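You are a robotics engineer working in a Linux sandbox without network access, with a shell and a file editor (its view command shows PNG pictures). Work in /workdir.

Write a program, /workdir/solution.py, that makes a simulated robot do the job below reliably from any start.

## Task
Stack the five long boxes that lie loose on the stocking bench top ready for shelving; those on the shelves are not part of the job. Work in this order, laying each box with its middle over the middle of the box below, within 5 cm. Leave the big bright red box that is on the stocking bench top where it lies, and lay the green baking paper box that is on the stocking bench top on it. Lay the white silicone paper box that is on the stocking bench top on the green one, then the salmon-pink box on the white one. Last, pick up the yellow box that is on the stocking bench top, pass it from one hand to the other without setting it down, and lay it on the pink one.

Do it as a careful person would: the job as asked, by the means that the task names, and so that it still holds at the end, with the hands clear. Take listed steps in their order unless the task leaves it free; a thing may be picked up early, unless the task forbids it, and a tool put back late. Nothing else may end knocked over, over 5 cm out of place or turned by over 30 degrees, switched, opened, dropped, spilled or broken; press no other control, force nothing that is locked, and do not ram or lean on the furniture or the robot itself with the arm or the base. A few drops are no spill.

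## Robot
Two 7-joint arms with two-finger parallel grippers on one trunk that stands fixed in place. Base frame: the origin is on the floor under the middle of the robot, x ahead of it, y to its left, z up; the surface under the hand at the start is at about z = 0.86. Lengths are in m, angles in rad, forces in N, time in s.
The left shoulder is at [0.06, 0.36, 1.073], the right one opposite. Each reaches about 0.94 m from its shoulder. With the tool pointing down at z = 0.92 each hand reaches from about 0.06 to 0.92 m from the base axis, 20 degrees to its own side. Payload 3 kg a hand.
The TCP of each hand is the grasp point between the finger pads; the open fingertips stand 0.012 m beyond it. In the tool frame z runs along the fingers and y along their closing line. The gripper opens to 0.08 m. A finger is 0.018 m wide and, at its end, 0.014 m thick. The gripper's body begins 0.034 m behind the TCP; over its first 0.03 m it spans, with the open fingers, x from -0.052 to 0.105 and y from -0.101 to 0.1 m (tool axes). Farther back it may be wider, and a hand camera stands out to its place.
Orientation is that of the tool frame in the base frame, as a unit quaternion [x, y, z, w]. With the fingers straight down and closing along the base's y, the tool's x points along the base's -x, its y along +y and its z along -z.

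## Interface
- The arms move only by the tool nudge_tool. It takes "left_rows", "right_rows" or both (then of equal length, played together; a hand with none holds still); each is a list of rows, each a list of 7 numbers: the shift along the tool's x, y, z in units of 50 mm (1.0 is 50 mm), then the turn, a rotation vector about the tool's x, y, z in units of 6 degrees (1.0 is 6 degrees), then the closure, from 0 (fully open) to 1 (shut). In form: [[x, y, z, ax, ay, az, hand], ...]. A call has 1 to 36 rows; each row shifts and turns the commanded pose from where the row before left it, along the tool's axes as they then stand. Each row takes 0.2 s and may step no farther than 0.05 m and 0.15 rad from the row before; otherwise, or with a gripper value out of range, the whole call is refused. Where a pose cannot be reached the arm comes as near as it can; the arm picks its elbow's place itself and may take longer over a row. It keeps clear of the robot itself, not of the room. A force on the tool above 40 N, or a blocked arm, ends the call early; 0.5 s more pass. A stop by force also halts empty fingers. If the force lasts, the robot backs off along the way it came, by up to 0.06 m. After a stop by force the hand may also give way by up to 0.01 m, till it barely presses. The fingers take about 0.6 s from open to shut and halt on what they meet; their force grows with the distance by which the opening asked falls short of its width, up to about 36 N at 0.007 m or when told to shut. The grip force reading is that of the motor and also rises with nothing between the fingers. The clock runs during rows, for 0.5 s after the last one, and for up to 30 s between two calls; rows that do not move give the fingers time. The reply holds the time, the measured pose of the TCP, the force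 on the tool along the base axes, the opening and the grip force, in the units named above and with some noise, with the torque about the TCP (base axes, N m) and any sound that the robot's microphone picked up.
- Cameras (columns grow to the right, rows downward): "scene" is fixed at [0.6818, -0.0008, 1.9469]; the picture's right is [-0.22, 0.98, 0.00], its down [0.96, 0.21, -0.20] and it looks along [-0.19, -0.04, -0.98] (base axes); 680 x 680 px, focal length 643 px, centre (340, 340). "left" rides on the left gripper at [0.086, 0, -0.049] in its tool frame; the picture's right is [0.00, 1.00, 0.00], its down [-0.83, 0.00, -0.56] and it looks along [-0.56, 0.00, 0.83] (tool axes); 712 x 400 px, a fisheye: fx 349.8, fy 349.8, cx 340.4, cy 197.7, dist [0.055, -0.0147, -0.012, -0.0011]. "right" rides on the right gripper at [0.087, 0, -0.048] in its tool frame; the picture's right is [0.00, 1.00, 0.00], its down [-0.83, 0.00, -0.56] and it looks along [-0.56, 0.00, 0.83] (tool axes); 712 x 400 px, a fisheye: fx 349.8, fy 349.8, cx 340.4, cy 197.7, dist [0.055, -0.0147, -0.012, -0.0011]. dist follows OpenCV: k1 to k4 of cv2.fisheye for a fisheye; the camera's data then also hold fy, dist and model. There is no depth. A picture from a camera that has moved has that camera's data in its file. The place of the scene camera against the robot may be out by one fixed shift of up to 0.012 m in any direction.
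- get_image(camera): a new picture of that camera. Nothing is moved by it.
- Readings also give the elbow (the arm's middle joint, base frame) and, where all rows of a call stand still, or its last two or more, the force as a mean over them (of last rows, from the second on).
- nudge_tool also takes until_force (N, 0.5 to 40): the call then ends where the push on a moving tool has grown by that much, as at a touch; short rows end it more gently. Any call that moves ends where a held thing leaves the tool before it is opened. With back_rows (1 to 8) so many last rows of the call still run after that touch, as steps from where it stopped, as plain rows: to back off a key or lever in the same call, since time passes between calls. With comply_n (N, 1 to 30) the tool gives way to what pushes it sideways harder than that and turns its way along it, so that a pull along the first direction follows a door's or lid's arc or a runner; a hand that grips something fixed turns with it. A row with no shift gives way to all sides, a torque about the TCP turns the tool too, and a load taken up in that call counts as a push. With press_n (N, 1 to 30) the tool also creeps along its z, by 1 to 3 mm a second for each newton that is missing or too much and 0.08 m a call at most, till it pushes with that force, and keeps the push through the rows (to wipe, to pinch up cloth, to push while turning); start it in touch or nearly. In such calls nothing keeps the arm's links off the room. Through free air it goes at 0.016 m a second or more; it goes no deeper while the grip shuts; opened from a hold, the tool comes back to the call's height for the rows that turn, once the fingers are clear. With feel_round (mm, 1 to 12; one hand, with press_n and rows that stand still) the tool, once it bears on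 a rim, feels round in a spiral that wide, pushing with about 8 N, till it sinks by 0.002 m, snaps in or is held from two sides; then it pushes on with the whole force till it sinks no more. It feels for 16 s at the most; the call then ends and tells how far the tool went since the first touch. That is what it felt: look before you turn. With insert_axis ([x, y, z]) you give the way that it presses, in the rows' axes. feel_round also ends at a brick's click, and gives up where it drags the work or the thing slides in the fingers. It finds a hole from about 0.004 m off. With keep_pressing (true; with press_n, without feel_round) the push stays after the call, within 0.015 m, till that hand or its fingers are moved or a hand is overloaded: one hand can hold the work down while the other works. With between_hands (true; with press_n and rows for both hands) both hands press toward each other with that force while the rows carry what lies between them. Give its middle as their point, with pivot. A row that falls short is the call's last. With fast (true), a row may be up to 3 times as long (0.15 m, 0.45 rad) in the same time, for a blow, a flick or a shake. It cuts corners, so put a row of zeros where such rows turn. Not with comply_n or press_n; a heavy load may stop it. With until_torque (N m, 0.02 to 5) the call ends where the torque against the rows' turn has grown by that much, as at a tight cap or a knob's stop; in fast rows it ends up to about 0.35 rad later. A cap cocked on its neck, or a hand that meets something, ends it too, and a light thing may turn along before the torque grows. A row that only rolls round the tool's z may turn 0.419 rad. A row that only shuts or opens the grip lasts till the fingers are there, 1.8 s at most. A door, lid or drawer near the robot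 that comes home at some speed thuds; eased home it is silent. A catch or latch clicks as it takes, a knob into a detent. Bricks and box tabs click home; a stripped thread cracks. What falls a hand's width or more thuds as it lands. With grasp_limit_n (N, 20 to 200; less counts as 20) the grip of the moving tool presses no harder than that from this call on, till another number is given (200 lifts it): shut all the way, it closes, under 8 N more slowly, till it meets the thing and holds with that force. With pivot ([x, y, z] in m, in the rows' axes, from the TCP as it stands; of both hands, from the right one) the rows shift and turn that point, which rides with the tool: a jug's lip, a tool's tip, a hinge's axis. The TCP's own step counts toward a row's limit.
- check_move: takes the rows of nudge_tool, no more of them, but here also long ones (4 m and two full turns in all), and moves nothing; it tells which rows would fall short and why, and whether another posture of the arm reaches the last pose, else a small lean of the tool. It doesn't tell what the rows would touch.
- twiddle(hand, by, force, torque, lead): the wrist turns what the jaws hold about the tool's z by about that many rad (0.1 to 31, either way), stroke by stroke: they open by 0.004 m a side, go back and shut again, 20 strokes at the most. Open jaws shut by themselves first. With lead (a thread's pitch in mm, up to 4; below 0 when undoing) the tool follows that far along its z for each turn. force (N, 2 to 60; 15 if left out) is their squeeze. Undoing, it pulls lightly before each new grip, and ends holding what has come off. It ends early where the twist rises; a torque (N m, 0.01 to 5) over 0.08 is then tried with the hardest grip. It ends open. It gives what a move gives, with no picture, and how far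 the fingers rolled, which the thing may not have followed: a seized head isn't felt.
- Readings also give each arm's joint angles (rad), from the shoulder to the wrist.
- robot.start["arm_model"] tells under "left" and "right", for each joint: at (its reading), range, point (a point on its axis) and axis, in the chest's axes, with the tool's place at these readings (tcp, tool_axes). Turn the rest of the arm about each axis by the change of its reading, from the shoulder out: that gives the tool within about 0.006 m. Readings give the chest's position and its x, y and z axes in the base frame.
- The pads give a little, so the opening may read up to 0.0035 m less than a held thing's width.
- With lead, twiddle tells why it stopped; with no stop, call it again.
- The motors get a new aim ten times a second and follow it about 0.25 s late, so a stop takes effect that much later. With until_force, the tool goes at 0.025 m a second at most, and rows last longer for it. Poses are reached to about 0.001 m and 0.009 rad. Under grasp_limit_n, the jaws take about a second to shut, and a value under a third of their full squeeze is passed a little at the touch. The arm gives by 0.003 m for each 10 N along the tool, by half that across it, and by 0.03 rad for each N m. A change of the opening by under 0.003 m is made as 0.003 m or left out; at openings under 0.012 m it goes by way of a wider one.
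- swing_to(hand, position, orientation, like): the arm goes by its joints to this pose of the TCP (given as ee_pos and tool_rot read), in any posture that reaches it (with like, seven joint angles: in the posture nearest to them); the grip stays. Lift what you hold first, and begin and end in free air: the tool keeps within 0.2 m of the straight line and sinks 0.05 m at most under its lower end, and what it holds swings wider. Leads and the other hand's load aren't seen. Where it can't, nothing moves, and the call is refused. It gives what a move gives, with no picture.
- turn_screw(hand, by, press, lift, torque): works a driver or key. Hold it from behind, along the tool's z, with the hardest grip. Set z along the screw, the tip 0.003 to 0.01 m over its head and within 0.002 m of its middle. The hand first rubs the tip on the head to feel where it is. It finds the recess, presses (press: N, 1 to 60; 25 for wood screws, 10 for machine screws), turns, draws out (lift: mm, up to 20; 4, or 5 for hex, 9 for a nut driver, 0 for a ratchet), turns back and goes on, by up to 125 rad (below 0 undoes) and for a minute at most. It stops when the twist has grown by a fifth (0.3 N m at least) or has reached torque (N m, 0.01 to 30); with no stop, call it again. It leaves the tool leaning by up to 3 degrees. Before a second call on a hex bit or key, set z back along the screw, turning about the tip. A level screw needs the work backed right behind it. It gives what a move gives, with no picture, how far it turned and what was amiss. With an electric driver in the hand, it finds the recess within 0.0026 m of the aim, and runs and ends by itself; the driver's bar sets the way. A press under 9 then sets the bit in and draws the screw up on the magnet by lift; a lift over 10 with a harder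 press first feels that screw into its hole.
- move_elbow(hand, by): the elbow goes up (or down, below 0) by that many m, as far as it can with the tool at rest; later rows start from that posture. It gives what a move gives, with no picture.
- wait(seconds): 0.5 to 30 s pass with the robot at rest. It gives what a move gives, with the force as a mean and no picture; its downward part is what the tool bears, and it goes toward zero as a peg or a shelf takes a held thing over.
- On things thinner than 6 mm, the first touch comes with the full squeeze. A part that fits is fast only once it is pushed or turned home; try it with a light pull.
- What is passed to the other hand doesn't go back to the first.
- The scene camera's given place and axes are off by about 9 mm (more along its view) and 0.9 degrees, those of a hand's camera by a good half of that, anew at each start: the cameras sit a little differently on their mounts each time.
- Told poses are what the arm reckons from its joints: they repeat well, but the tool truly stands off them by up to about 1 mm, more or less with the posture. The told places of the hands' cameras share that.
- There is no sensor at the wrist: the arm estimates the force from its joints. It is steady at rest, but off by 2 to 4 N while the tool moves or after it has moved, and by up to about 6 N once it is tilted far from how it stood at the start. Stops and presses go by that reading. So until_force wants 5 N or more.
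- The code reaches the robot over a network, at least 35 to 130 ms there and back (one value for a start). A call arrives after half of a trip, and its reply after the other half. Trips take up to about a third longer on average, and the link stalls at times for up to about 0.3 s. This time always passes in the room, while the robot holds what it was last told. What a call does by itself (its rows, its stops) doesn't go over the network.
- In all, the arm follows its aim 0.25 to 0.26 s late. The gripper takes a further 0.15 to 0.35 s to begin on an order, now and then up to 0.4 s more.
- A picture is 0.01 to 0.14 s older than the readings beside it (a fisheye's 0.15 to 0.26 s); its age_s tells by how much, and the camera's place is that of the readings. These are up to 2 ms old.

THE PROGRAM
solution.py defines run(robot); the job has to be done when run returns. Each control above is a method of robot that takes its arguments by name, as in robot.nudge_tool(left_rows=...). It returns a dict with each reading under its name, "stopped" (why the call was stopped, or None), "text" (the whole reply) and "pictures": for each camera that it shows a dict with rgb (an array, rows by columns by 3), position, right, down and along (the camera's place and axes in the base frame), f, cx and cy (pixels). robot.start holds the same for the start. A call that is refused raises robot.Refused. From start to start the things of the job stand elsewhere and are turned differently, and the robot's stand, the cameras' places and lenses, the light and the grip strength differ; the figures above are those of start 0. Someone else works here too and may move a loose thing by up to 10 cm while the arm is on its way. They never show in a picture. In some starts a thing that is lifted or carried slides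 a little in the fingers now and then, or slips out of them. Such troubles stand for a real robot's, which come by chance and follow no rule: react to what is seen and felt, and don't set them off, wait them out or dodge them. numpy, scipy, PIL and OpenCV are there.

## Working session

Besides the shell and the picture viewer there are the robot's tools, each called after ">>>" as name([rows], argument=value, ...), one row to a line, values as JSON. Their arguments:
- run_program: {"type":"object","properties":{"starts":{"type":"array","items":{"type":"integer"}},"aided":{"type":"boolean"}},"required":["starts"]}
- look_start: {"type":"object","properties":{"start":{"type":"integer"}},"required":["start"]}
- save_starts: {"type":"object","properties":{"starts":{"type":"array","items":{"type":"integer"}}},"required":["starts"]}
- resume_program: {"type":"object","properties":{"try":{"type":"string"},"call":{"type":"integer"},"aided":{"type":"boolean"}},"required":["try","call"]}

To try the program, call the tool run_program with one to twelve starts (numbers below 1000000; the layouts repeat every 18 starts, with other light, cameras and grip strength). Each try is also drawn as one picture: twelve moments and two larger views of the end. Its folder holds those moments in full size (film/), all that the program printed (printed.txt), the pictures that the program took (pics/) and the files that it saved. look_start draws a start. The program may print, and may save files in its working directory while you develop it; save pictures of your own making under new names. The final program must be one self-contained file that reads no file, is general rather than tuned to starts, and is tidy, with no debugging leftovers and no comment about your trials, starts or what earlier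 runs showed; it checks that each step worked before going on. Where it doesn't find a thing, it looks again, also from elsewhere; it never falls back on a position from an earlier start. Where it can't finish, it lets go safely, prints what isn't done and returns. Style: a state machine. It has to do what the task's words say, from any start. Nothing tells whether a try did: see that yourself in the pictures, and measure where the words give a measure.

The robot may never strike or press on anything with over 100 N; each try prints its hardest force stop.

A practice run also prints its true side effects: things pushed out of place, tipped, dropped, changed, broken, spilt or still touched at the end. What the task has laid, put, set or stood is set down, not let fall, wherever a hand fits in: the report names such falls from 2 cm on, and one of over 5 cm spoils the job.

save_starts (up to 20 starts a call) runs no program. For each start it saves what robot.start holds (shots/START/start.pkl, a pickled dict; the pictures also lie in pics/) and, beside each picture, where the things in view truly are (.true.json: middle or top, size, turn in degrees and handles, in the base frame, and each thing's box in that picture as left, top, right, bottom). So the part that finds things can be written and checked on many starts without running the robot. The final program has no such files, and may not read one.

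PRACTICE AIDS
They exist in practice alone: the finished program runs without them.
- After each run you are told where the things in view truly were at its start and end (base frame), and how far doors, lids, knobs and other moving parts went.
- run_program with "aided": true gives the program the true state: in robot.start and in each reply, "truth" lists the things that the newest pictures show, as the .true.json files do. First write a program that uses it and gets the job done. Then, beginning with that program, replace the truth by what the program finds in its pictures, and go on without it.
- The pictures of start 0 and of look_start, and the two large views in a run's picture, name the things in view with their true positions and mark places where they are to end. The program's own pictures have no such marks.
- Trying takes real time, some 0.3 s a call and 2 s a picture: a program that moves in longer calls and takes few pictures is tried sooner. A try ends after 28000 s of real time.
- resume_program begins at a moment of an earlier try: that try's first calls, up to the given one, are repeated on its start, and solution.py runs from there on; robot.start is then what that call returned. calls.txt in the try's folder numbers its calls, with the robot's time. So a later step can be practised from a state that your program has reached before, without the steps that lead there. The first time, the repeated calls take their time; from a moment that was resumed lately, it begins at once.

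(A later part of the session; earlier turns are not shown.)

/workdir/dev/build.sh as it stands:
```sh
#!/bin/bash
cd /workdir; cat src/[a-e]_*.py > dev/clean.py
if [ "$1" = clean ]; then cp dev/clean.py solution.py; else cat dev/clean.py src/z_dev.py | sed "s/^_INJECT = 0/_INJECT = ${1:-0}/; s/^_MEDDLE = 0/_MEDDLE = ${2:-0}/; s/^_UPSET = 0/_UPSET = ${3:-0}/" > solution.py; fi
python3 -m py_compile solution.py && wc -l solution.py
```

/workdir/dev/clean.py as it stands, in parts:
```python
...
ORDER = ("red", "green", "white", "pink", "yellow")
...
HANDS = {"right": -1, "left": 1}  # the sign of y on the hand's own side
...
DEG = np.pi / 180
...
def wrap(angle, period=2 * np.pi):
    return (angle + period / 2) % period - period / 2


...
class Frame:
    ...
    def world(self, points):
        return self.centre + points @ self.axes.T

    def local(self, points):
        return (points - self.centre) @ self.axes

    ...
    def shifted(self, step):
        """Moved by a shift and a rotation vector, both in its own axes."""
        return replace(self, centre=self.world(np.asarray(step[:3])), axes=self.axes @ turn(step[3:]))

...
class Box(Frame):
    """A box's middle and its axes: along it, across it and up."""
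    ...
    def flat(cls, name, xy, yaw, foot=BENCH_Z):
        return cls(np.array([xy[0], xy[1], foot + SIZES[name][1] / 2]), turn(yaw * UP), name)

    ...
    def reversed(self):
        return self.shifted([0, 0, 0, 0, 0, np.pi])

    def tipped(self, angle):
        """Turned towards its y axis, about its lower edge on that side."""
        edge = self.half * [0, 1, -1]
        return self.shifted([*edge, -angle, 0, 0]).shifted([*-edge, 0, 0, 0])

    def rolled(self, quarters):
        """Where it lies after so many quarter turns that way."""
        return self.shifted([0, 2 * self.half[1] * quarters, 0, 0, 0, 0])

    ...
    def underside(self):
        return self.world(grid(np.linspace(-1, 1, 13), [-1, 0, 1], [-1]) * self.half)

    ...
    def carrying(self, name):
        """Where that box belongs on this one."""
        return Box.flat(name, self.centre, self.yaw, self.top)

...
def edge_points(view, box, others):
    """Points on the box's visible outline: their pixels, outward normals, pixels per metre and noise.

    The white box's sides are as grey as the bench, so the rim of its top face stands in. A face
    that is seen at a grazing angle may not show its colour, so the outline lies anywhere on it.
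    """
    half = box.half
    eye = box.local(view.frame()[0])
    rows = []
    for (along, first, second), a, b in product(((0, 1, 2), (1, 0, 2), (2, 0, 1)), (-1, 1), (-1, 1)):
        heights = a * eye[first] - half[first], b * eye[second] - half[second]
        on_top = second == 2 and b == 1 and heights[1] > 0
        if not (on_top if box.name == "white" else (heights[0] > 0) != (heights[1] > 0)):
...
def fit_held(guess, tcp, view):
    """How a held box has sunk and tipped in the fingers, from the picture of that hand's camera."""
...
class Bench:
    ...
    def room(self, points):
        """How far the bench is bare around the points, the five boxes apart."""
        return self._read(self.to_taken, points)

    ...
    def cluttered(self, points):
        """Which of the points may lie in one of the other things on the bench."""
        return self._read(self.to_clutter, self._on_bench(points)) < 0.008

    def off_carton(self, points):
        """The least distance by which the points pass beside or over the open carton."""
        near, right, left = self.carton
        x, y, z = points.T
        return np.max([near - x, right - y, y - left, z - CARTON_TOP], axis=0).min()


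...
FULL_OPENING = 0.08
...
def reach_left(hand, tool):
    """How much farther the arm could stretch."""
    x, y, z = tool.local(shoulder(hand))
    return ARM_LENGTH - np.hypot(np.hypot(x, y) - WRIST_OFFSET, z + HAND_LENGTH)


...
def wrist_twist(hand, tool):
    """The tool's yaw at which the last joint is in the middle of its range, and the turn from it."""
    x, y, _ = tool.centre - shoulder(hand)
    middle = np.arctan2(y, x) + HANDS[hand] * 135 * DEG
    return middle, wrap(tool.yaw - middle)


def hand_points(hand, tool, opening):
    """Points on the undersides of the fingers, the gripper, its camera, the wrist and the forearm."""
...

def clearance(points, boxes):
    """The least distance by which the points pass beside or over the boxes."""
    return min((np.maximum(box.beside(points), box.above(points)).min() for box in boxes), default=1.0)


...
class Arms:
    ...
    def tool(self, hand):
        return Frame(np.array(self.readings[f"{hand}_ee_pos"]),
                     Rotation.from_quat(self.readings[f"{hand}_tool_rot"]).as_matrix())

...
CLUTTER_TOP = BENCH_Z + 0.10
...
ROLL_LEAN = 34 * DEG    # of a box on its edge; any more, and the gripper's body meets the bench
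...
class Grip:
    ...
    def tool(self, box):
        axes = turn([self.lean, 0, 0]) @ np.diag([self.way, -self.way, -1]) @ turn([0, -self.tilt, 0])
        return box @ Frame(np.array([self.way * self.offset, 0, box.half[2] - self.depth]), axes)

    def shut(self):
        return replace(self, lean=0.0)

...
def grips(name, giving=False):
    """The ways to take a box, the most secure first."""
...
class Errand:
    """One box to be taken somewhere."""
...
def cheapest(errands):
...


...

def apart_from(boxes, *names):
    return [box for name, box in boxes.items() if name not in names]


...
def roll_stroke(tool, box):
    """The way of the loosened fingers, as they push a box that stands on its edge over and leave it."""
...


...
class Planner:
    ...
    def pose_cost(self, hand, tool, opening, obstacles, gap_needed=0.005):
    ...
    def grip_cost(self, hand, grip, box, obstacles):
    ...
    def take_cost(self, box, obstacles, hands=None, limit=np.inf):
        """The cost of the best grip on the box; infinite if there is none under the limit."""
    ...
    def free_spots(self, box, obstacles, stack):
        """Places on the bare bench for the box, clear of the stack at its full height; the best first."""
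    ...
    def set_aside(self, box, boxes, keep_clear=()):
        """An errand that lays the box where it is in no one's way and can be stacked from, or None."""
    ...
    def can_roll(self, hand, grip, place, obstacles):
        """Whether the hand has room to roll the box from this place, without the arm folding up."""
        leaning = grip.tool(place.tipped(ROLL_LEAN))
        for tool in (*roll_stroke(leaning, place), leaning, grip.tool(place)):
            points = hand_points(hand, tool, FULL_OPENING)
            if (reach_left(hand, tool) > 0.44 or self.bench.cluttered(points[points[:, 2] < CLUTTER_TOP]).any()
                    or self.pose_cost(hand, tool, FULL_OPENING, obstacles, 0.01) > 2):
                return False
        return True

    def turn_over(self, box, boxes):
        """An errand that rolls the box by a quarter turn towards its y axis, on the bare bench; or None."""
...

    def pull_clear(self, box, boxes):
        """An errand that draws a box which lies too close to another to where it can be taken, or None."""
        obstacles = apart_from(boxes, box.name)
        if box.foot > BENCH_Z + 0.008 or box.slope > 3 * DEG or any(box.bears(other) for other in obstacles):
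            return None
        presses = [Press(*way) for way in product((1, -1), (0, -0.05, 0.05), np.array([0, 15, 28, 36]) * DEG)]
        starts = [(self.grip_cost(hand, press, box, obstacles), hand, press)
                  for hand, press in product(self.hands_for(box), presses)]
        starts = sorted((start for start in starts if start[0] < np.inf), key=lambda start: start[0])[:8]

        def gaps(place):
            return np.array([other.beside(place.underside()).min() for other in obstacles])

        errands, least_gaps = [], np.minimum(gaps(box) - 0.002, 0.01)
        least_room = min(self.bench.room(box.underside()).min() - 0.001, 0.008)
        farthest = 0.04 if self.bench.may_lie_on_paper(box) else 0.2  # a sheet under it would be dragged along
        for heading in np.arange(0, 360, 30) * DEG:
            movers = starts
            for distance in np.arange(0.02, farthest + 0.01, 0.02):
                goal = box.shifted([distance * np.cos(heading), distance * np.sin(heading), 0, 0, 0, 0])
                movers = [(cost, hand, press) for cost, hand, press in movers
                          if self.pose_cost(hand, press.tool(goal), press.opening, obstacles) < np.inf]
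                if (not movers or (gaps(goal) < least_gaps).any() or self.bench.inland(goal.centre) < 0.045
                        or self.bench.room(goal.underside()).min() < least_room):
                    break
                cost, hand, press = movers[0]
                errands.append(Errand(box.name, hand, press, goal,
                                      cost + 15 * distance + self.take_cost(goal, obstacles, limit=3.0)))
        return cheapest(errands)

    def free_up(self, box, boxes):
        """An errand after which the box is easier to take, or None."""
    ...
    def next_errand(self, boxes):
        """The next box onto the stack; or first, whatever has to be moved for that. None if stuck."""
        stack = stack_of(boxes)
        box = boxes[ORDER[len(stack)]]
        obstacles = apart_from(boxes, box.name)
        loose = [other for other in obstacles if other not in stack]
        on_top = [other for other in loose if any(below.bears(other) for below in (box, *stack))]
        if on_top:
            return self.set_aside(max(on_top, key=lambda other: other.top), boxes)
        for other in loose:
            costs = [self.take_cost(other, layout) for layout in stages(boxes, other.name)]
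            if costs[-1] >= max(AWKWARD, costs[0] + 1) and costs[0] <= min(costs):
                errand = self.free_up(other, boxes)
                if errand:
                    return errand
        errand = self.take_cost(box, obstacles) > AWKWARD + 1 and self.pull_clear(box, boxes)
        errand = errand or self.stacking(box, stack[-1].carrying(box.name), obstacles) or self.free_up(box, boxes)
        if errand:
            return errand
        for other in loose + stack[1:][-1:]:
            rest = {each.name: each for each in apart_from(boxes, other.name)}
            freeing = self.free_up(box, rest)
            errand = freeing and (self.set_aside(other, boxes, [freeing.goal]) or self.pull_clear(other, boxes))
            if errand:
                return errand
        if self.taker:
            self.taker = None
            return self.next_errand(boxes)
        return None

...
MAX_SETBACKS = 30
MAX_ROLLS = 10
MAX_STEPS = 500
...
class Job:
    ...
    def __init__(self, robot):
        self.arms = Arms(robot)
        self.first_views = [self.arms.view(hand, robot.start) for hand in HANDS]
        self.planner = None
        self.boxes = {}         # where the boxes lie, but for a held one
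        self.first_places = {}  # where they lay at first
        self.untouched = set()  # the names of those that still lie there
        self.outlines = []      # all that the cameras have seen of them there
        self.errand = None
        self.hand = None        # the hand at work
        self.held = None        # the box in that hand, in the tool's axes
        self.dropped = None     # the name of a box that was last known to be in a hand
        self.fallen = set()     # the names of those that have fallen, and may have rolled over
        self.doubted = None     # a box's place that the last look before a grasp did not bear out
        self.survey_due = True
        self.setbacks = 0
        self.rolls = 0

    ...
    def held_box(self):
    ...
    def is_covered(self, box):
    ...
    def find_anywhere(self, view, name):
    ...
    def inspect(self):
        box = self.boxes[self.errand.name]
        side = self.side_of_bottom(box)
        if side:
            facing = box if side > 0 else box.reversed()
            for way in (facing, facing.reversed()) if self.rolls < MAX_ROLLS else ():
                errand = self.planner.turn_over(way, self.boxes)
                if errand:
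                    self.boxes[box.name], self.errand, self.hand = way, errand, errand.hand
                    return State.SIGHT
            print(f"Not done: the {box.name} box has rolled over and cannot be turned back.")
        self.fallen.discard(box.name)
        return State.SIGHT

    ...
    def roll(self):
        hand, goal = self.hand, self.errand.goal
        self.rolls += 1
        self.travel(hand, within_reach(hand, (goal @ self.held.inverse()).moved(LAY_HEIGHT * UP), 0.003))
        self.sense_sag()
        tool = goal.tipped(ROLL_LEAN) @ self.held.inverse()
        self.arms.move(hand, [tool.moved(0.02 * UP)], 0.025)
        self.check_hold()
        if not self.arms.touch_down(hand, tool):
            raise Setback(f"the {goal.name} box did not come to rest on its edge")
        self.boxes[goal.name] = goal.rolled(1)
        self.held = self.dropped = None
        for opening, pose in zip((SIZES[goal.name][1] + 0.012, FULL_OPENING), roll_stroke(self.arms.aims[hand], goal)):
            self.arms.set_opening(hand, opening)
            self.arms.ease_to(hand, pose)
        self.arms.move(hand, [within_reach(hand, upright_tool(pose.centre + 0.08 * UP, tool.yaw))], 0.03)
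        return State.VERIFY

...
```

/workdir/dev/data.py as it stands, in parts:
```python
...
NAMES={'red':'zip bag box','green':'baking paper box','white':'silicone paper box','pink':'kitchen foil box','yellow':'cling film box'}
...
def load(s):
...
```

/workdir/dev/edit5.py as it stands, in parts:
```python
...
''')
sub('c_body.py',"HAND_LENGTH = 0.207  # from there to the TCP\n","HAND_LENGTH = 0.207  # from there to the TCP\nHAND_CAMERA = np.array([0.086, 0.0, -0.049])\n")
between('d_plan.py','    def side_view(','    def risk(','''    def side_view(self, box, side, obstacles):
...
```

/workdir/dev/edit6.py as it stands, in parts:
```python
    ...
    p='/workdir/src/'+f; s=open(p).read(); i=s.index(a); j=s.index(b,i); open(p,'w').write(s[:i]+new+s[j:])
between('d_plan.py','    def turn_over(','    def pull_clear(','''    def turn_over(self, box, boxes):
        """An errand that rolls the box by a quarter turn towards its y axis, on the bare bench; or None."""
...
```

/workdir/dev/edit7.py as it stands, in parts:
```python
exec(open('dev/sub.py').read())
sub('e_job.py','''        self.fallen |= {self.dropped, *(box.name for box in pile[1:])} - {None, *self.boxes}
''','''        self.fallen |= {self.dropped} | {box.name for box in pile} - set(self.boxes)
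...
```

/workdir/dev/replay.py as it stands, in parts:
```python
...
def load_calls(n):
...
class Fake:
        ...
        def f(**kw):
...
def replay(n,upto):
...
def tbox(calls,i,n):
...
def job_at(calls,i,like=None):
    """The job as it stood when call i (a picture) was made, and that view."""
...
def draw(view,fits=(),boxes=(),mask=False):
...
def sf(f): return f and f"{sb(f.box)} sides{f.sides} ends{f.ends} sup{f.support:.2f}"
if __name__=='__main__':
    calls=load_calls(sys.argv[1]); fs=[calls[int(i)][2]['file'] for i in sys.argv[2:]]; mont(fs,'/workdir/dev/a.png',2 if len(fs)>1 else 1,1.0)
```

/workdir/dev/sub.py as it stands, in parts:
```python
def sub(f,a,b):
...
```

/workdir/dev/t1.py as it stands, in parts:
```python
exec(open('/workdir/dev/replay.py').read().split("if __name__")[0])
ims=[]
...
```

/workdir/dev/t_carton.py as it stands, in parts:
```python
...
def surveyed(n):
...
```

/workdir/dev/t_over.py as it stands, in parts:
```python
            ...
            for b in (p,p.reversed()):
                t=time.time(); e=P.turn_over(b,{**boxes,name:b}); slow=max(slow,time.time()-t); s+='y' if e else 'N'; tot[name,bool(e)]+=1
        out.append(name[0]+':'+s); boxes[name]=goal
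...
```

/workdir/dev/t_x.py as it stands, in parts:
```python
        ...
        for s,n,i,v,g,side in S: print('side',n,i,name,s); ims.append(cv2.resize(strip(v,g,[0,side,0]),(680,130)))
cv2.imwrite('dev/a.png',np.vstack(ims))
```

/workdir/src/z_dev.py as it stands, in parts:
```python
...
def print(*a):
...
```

```bash
cd /workdir; cat > dev/edit8.py <<'E'
exec(open('dev/sub.py').read())
sub('c_body.py','''def clearance(points, boxes):''','''def flank_points(tool):
    """Points on the sides of the gripper and the wrist, which stand out as the tool leans."""
    heights = (0.102, -0.1), (0.07, -0.2), (0.07, -0.27)
    return tool.world(np.array([[x, side * y, z] for x, side, (y, z) in product((-0.04, 0.04), (-1, 1), heights)]))


def clearance(points, boxes):''')
sub('d_plan.py','''            points = hand_points(hand, tool, FULL_OPENING)
            if (reach_left(hand, tool) > 0.44 or self.bench.cluttered(points[points[:, 2] < CLUTTER_TOP]).any()
                    or self.pose_cost(hand, tool, FULL_OPENING, obstacles, 0.01) > 2):
''','''            points = np.vstack([hand_points(hand, tool, FULL_OPENING), flank_points(tool)])
            if (reach_left(hand, tool) > 0.44 or self.bench.cluttered(points[points[:, 2] < CLUTTER_TOP]).any()
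                    or self.bench.off_carton(points) < 0.02 or clearance(points, obstacles) < 0.01
                    or self.pose_cost(hand, tool, FULL_OPENING, obstacles, 0.01) > 2):
''')
E
python3 dev/edit8.py; cat src/[a-e]_*.py > dev/clean.py; export OMP_NUM_THREADS=1 OPENBLAS_NUM_THREADS=1; python3 dev/t_over.py 0 > dev/c1.txt & python3 dev/t_over.py 1 > dev/c2.txt; wait; cat dev/c1.txt dev/c2.txt
```

```text
37:308 g: yy yy -- | w: NN Ny NN | p: yy yy NN | y: yy yy -- 0.7s
37:312 g: yy yy -- | w: yy yy yy | p: yy yy yy | y: yy yy -- 0.9s
37:314 g: yy -- yy | w: yy yy yy | p: yy yy yy | y: yy -- yy 0.7s
37:316 g: yy yy -- | w: yy yy yy | p: yy yy yy | y: yy yy -- 0.9s
37:318 g: yy yy -- | w: yy yy yy | p: yy yy yy | y: yy yy -- 0.9s
37:320 g: yy -- yy | w: yy -- yy | p: yy -- yy | y: yy -- yy 0.5s
34:304 g: yy yy -- | w: yy yy yy | p: NN yy yy | y: yy yy -- 1.3s
34:306 g: yy -- yy | w: -- yy yy | p: yy yy yy | y: yy -- yy 0.9s
34:309 g: yy yy -- | w: -- yy -- | p: yy yy -- | y: yy yy -- 0.5s
[(('green', True), 36), (('pink', False), 4), (('pink', True), 46), (('white', False), 5), (('white', True), 41), (('yellow', True), 36)]
37:310 g: yy yy -- | w: yy yy yy | p: yy yy yy | y: yy yy -- 0.5s
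37:313 g: Ny Ny -- | w: -- yN yN | p: yy yy NN | y: yy yy -- 0.7s
37:315 g: yy -- Ny | w: yy Ny Ny | p: yy yy yy | y: yy -- yy 1.7s
37:317 g: Ny Ny -- | w: NN NN NN | p: NN NN NN | y: yy yy -- 0.8s
37:319 g: yy yy -- | w: yy yy yy | p: yy yy yy | y: yy yy -- 0.6s
37:321 g: yy yy -- | w: -- yy yy | p: yy yy yy | y: yy yy -- 0.6s
34:305 g: yy yy -- | w: yy yy yy | p: yy yy yy | y: yy yy -- 0.8s
34:307 g: yN Ny -- | w: NN Ny NN | p: yy yy yy | y: yy yy -- 1.0s
34:311 g: Ny Ny -- | w: NN Ny NN | p: yN yN NN | y: yy yy -- 0.7s
[(('green', False), 9), (('green', True), 27), (('pink', False), 12), (('pink', True), 42), (('white', False), 20), (('white', True), 30), (('yellow', True), 36)]
```

```bash
cd /workdir; cat > dev/t_why.py <<'E'
import sys,time; sys.path.insert(0,'dev')
from t_carton import *
from collections import Counter
ims=[]
for n,name,d in (('37:317','pink',-0.13),('34:311','pink',0.13),('37:313','pink',0.13),('37:308','pink',0.13)):
    job=surveyed(n); P=job.planner; boxes=dict(job.boxes)
    for k in range(1,ORDER.index(name)): boxes[ORDER[k]]=boxes[ORDER[k-1]].carrying(ORDER[k])
    g=boxes['red']; box=boxes[name]=Box.flat(name,g.shifted([0,d,0,0,0,0]).centre,g.yaw); ob=apart_from(boxes,name); C=Counter(); spots=list(P.free_spots(box,ob,boxes['red']))
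    takes=[]
    for hand,way in product(HANDS,(1,-1)):
        takes.append(cheapest(Errand(name,hand,grip,box,P.grip_cost(hand,grip,box,ob)) for grip in grips(name) if grip.way==way and grip.depth<0.02 and not grip.tilt))
    takes=list(filter(None,takes))
    for spot in spots:
        for place in (spot.rolled(-1),spot.reversed().rolled(-1)):
            if P.bench.room(place.underside()).min()<=0.005: C['room']+=1; continue
            if clearance(place.underside(),ob)<=0.012: C['clear']+=1; continue
            for t in takes:
                grip=t.grip.shut(); leaning=grip.tool(place.tipped(ROLL_LEAN)); why=set()
                for tool in (*roll_stroke(leaning,place),leaning,grip.tool(place)):
                    pts=np.vstack([hand_points(t.hand,tool,0.08),flank_points(tool)])
                    if reach_left(t.hand,tool)>0.44: why.add('fold')
                    if reach_left(t.hand,tool)<0.01: why.add('reach')
                    if abs(wrist_twist(t.hand,tool)[1])>140*DEG: why.add('twist')
                    if P.bench.cluttered(pts[pts[:,2]<CLUTTER_TOP]).any(): why.add('clutter')
                    if P.bench.off_carton(pts)<0.02: why.add('carton')
                    if clearance(pts,ob)<0.01: why.add('boxes')
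                    if not why and P.pose_cost(t.hand,tool,0.08,ob,0.01)>2: why.add('cost')
                C[tuple(sorted(why)) or ('take' if P.take_cost(spot,ob,limit=3.0)==np.inf else 'ok')]+=1
    print(n,len(spots),[(t.hand,t.grip.way) for t in takes],C.most_common(9))
    ims.append(cv2.resize(draw(job.scene,boxes=[box,*spots[::max(1,len(spots)//6)]]),(560,560)))
cv2.imwrite('dev/a.png',np.vstack([np.hstack(ims[:2]),np.hstack(ims[2:])]))
E
python3 dev/t_why.py
```

```text
37:317 341 [('right', 1), ('left', -1)] [('room', 285), (('boxes', 'carton', 'clutter', 'reach'), 180), ('clear', 100), (('boxes', 'reach'), 87), (('boxes', 'twist'), 67), (('boxes', 'clutter', 'reach'), 56), (('boxes', 'carton', 'clutter', 'reach', 'twist'), 35), (('boxes', 'carton', 'clutter', 'twist'), 32), (('boxes', 'fold', 'twist'), 31)]
34:311 285 [('right', 1), ('right', -1)] [('room', 245), ('clear', 99), (('boxes', 'fold'), 95), (('boxes', 'clutter', 'reach'), 54), (('reach',), 44), (('boxes',), 40), (('boxes', 'carton', 'clutter', 'reach'), 39), (('boxes', 'reach'), 29), (('boxes', 'fold', 'twist'), 29)]
37:313 335 [('right', 1)] [('room', 281), ('clear', 115), (('boxes', 'clutter', 'reach'), 75), (('boxes', 'carton', 'clutter', 'reach'), 49), (('boxes', 'clutter'), 38), (('clutter', 'reach'), 20), (('boxes',), 20), (('boxes', 'fold'), 14), (('boxes', 'clutter', 'twist'), 13)]
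37:308 355 [('right', 1), ('right', -1)] [('room', 277), (('boxes', 'clutter', 'reach'), 134), ('clear', 129), (('boxes', 'reach'), 74), (('boxes', 'clutter', 'reach', 'twist'), 65), (('clutter', 'reach'), 49), (('boxes', 'clutter'), 47), (('reach',), 45), (('boxes', 'fold'), 40)]
```

View /workdir/dev/a.png

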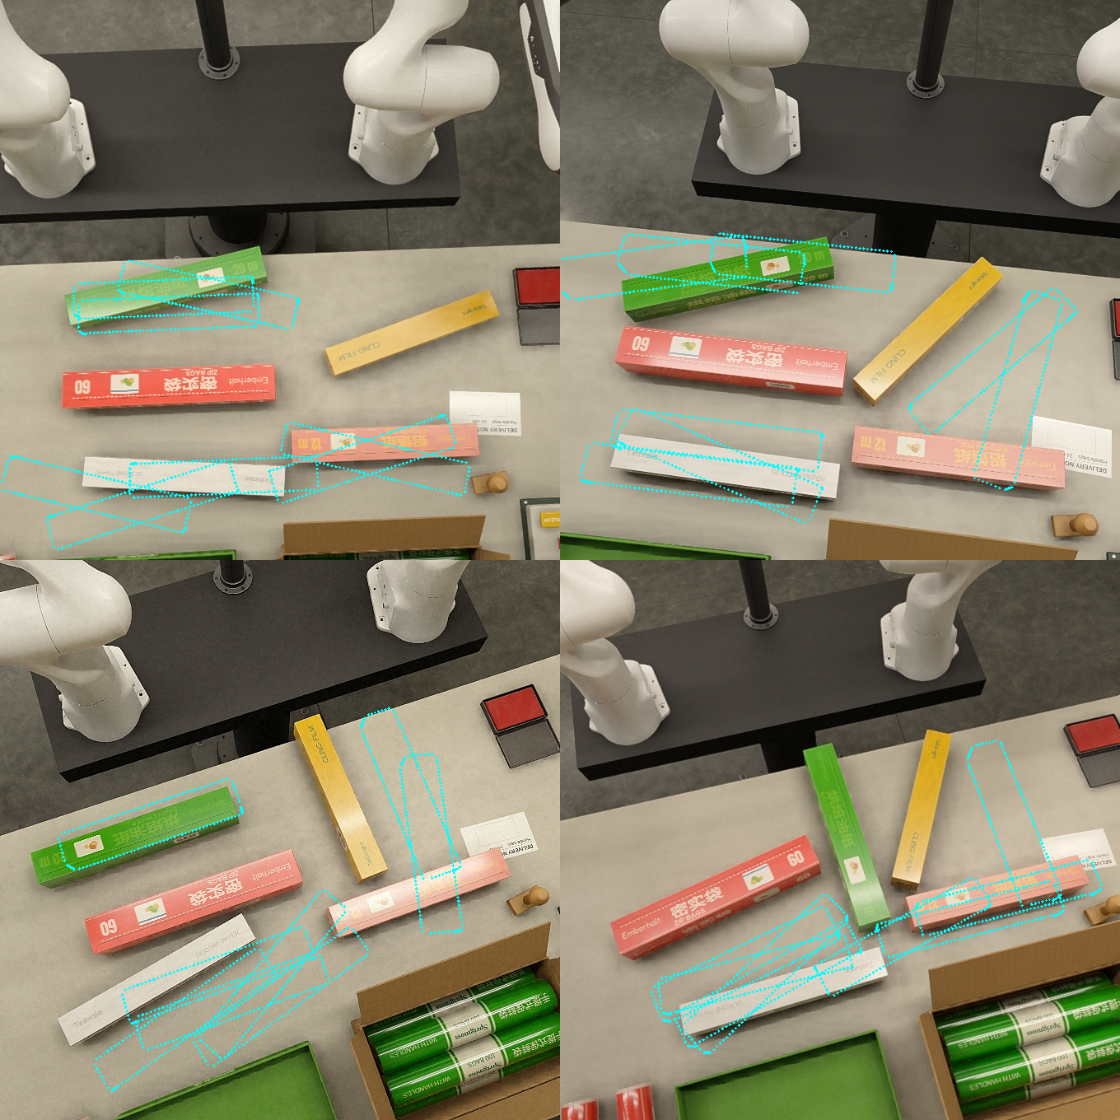

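```bash
cd /workdir; cat > dev/edit9.py <<'E'
exec(open('dev/sub.py').read())
sub('d_plan.py','''    def pull_clear(self, box, boxes):''','''    def make_room(self, box, boxes):
        """An errand that moves a loose box aside so that this one can be turned over, or None."""
        for other in apart_from(boxes, *ORDER[:ORDER.index(box.name) + 1]):
            roll = self.turn_over(box, without(boxes, other.name))
            errand = roll and self.set_aside(other, boxes, [roll.goal.rolled(quarters) for quarters in range(4)])
            if errand and self.turn_over(box, {**boxes, other.name: errand.goal}):
                return errand
        return None

    def pull_clear(self, box, boxes):''')
sub('d_plan.py','''def apart_from(boxes, *names):
    return [box for name, box in boxes.items() if name not in names]
''','''def without(boxes, *names):
    return {name: box for name, box in boxes.items() if name not in names}


def apart_from(boxes, *names):
    return list(without(boxes, *names).values())
''')
sub('d_plan.py','''            rest = {each.name: each for each in apart_from(boxes, other.name)}
            freeing = self.free_up(box, rest)
''','''            freeing = self.free_up(box, without(boxes, other.name))
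''')
sub('e_job.py','''            for way in (facing, facing.reversed()) if self.rolls < MAX_ROLLS else ():
                errand = self.planner.turn_over(way, self.boxes)
                if errand:
''','''            self.rightings += 1
            for remedy, way in product((self.planner.turn_over, self.planner.make_room), (facing, facing.reversed())):
                errand = self.rightings <= MAX_RIGHTINGS and remedy(way, self.boxes)
                if errand:
''')
sub('e_job.py','        self.rolls += 1\n','')
sub('e_job.py','self.rolls = 0','self.rightings = 0')
sub('e_job.py','MAX_ROLLS = 10','MAX_RIGHTINGS = 12')
E
python3 dev/edit9.py; cat src/[a-e]_*.py > dev/clean.py; sed -i "s/e=P.turn_over(b,{\*\*boxes,name:b}); slow=max(slow,time.time()-t); s+='y' if e else 'N'/e=P.turn_over(b,{**boxes,name:b}) or P.make_room(b,{**boxes,name:b}); slow=max(slow,time.time()-t); s+=('y' if e.rolling else 'm') if e else 'N'/" dev/t_over.py; export OMP_NUM_THREADS=1 OPENBLAS_NUM_THREADS=1; python3 dev/t_over.py 0 > dev/c1.txt & python3 dev/t_over.py 1 > dev/c2.txt; wait; cat dev/c1.txt dev/c2.txt
```

```text
37:308 g: yy yy -- | w: mm my mm | p: yy yy mm | y: yy yy -- 3.0s
37:312 g: yy yy -- | w: yy yy yy | p: yy yy yy | y: yy yy -- 0.9s
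37:314 g: yy -- yy | w: yy yy yy | p: yy yy yy | y: yy -- yy 0.8s
37:316 g: yy yy -- | w: yy yy yy | p: yy yy yy | y: yy yy -- 1.0s
37:318 g: yy yy -- | w: yy yy yy | p: yy yy yy | y: yy yy -- 1.0s
37:320 g: yy -- yy | w: yy -- yy | p: yy -- yy | y: yy -- yy 0.5s
34:304 g: yy yy -- | w: yy yy yy | p: mm yy yy | y: yy yy -- 2.9s
34:306 g: yy -- yy | w: -- yy yy | p: yy yy yy | y: yy -- yy 1.0s
34:309 g: yy yy -- | w: -- yy -- | p: yy yy -- | y: yy yy -- 0.6s
[(('green', True), 36), (('pink', True), 50), (('white', True), 46), (('yellow', True), 36)]
37:310 g: yy yy -- | w: yy yy yy | p: yy yy yy | y: yy yy -- 0.5s
37:313 g: Ny my -- | w: -- ym yN | p: yy yy mm | y: yy yy -- 3.8s
37:315 g: yy -- my | w: yy Ny my | p: yy yy yy | y: yy -- yy 5.6s
37:317 g: Ny Ny -- | w: mm NN mm | p: mm mm mm | y: yy yy -- 3.0s
37:319 g: yy yy -- | w: yy yy yy | p: yy yy yy | y: yy yy -- 0.6s
37:321 g: yy yy -- | w: -- yy yy | p: yy yy yy | y: yy yy -- 0.7s
34:305 g: yy yy -- | w: yy yy yy | p: yy yy yy | y: yy yy -- 0.9s
34:307 g: ym my -- | w: mm my mm | p: yy yy yy | y: yy yy -- 2.7s
34:311 g: Ny my -- | w: NN my NN | p: ym ym mm | y: yy yy -- 2.9s
[(('green', False), 4), (('green', True), 32), (('pink', True), 54), (('white', False), 8), (('white', True), 42), (('yellow', True), 36)]
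```

```bash
cd /workdir; cat > dev/t_reg.py <<'E'
import sys,os; sys.path.insert(0,'dev')
src=open('dev/replay.py').read().replace("if __name__=='__main__'","if 0")
if sys.argv[1]=='old': src=src.replace('dev/clean.py','dev/solution_v2.py')
exec(src)
R={}
runs=[os.path.basename(d) for d in sorted(glob.glob('runs/03[247]_*'))]
for d in runs:
    n=d[:3]+':'+d.split('start')[1]; calls=load_calls(n)
    for i,(k,kw,r) in enumerate(calls):
        st=r.get('state')
        if not st or 'file' not in r or not r.get('truth'): continue
        job,v=job_at(calls,i)
        for name in ('white','yellow'):
            if not any(t['name']==NAMES[name] for t in r['truth']): continue
            t,tilt=tbox(calls,i,name)
            def err(f):
                return f and (*np.round(np.abs(t.local(f.box.centre))*1000),round(abs(wrap(f.box.yaw-t.yaw,np.pi))/DEG,1),round(f.support,2))
            if job.held and job.held.name==name:
                if kw['camera']==job.hand: R['held',n,i,name]=err(fit_held(job.held_box(),job.arms.tool(job.hand).centre,v))
            elif tilt==0 and kw['camera']=='scene' and st['at']=='survey' and t.foot<0.87:
                keep=dict(job.boxes); job.boxes.pop(name,None); R['anywhere',n,i,name]=err(job.find_anywhere(v,name)); job.boxes=keep
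            elif name in job.boxes and tilt==0 and not job.is_covered(job.boxes[name]):
                close=kw['camera']!='scene' and st['at'] in('sight','grasp','verify') and np.linalg.norm(job.arms.tool(kw['camera']).centre[:2]-t.centre[:2])<0.08
                R['close' if close else 'again',n,i,name]=err((job.find_close_up if close else job.find_again)(v,job.boxes[name]))
pickle.dump(R,open(f'dev/reg_{sys.argv[1]}.pkl','wb'))
E
export OMP_NUM_THREADS=1 OPENBLAS_NUM_THREADS=1; time (python3 dev/t_reg.py old & python3 dev/t_reg.py new; wait); cat > dev/t_reg2.py <<'E'
import pickle,numpy as np
A,B=(pickle.load(open(f'dev/reg_{x}.pkl','rb')) for x in('old','new'))
for kind in('anywhere','close','again','held'):
  for name in('white','yellow'):
    ks=[k for k in A if k[0]==kind and k[3]==name]; out=[]
    for R in (A,B):
        e=np.array([R[k] for k in ks if R[k]]); out.append(f"found {len(e)}/{len(ks)} p50 {np.median(e,0)} bad {np.sum((e[:,0]>15)|(e[:,1]>10)|(e[:,3]>3))}")
    print(kind,name,' | '.join(out))
    for k in ks:
        bad=lambda e: bool(e) and (e[0]>15 or e[1]>10 or e[3]>3)
        if (bad(B[k]) and not bad(A[k])) or (kind!='again' and A[k] and not B[k]): print('   ',k,A[k] and np.array(A[k]),B[k] and np.array(B[k]))
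E
python3 dev/t_reg2.py
```

```text
real	0m1.972s
user	0m3.606s
sys	0m0.165s
numpy/_core/fromnumeric.py:3860: RuntimeWarning: Mean of empty slice.
  return _methods._mean(a, axis=axis, dtype=dtype,
numpy/_core/_methods.py:144: RuntimeWarning: invalid value encountered in scalar divide
  ret = ret.dtype.type(ret / rcount)
Traceback (most recent call last):
  File "/workdir/dev/t_reg2.py", line 7, in <module>
    e=np.array([R[k] for k in ks if R[k]]); out.append(f"found {len(e)}/{len(ks)} p50 {np.median(e,0)} bad {np.sum((e[:,0]>15)|(e[:,1]>10)|(e[:,3]>3))}")
                                                                                                                    ~^^^^^
IndexError: too many indices for array: array is 1-dimensional, but 2 were indexed
```

```bash
cd /workdir; python3 - <<'E'
import pickle,glob,os
from collections import Counter
C=Counter()
for d in sorted(glob.glob('runs/0[234]*')):
    f=d+'/calls.pkl'
    if not os.path.exists(f): continue
    calls=pickle.load(open(f,'rb')); k=d[5:8]
    C[k,'runs']+=1; C[k,'truth']+=bool(calls[0][2].get('truth')); C[k,'state']+=any('state' in c[2] for c in calls); C[k,'pics']+=len(glob.glob(d+'/pics/*.png'))>5
for k in sorted({k for k,_ in C}): print(k,[C[k,x] for x in('runs','truth','state','pics')],end='; ')
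print([ (c[0],bool(c[2].get('truth')),'state' in c[2]) for c in calls[:8]])
E
```

```text
027 [12, 12, 0, 12]; 028 [12, 0, 12, 12]; 029 [6, 6, 6, 6]; 030 [12, 0, 12, 12]; 031 [12, 0, 12, 12]; 032 [12, 0, 12, 12]; 033 [8, 8, 8, 8]; 034 [12, 0, 12, 12]; 037 [12, 0, 12, 12]; 039 [1, 1, 1, 1]; 041 [4, 4, 4, 4]; 042 [5, 5, 5, 5]; 045 [1, 0, 1, 1]; 046 [6, 6, 6, 6]; [('start', True, False), ('nudge_tool', True, False), ('nudge_tool', True, False), ('get_image', True, True), ('get_image', True, True), ('get_image', True, True), ('nudge_tool', True, False), ('get_image', True, True)]
```

```bash
cd /workdir; python3 - <<'E'
s=open('dev/t_reg.py').read()
s=s.replace("glob.glob('runs/03[247]_*')","glob.glob('runs/03[2347]_*')+glob.glob('runs/029_*')+glob.glob('runs/046_*')").replace(" or not r.get('truth'): continue",": continue")
s=s.replace("""            if not any(t['name']==NAMES[name] for t in r['truth']): continue
            t,tilt=tbox(calls,i,name)
""","""            if r.get('truth') is not None:
                if not any(t['name']==NAMES[name] for t in r['truth']): continue
                t,tilt=tbox(calls,i,name)
            else:
                nxt=next((c[2]['state'] for c in calls[i+1:] if 'state' in c[2]),st); tilt=0
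                if job.held and job.held.name==name: t=job.held_box()
                elif name in nxt['boxes']: t=Box(*nxt['boxes'][name],name)
                else: continue
""")
open('dev/t_reg.py','w').write(s)
E
export OMP_NUM_THREADS=1 OPENBLAS_NUM_THREADS=1; time (python3 dev/t_reg.py old & python3 dev/t_reg.py new; wait); python3 dev/t_reg2.py
```

```text
Still running in the background as job /tmp/bash_jobs.1000/df61cf09da75 (pid 12175).
```

```bash
cat /tmp/bash_jobs.1000/df61cf09da75/stdout | cut -c1-200 | head -70
```

```text
anywhere white found 80/80 p50 [0. 0. 0. 0. 1.] bad 12 | found 80/80 p50 [0. 0. 0. 0. 1.] bad 12
anywhere yellow found 131/131 p50 [0. 0. 0. 0. 1.] bad 12 | found 131/131 p50 [0.   0.   0.   0.   0.99] bad 12
close white found 186/194 p50 [0. 0. 0. 0. 1.] bad 2 | found 186/194 p50 [0. 0. 0. 0. 1.] bad 2
close yellow found 225/235 p50 [1.  0.  0.  0.2 1. ] bad 9 | found 225/235 p50 [1.  0.  0.  0.2 1. ] bad 9
again white found 598/1570 p50 [1.  1.  0.  0.1 1. ] bad 31 | found 598/1570 p50 [1.  1.  0.  0.1 1. ] bad 31
again yellow found 1108/2320 p50 [1.  0.  0.  0.2 1. ] bad 21 | found 1113/2320 p50 [1.  0.  0.  0.2 1. ] bad 22
    ('again', '032:259', 5, 'yellow') None [11.   50.   31.    0.6   0.66]
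held white found 206/206 p50 [0.   1.   1.   0.2  0.89] bad 0 | found 206/206 p50 [0.   1.   1.   0.2  0.89] bad 0
held yellow found 228/228 p50 [1.  1.  2.  0.1 1. ] bad 0 | found 228/228 p50 [1.  1.  2.  0.1 1. ] bad 0
```

```bash
cd /workdir; dev/build.sh 1 0 2
```

```text
2027 solution.py
```

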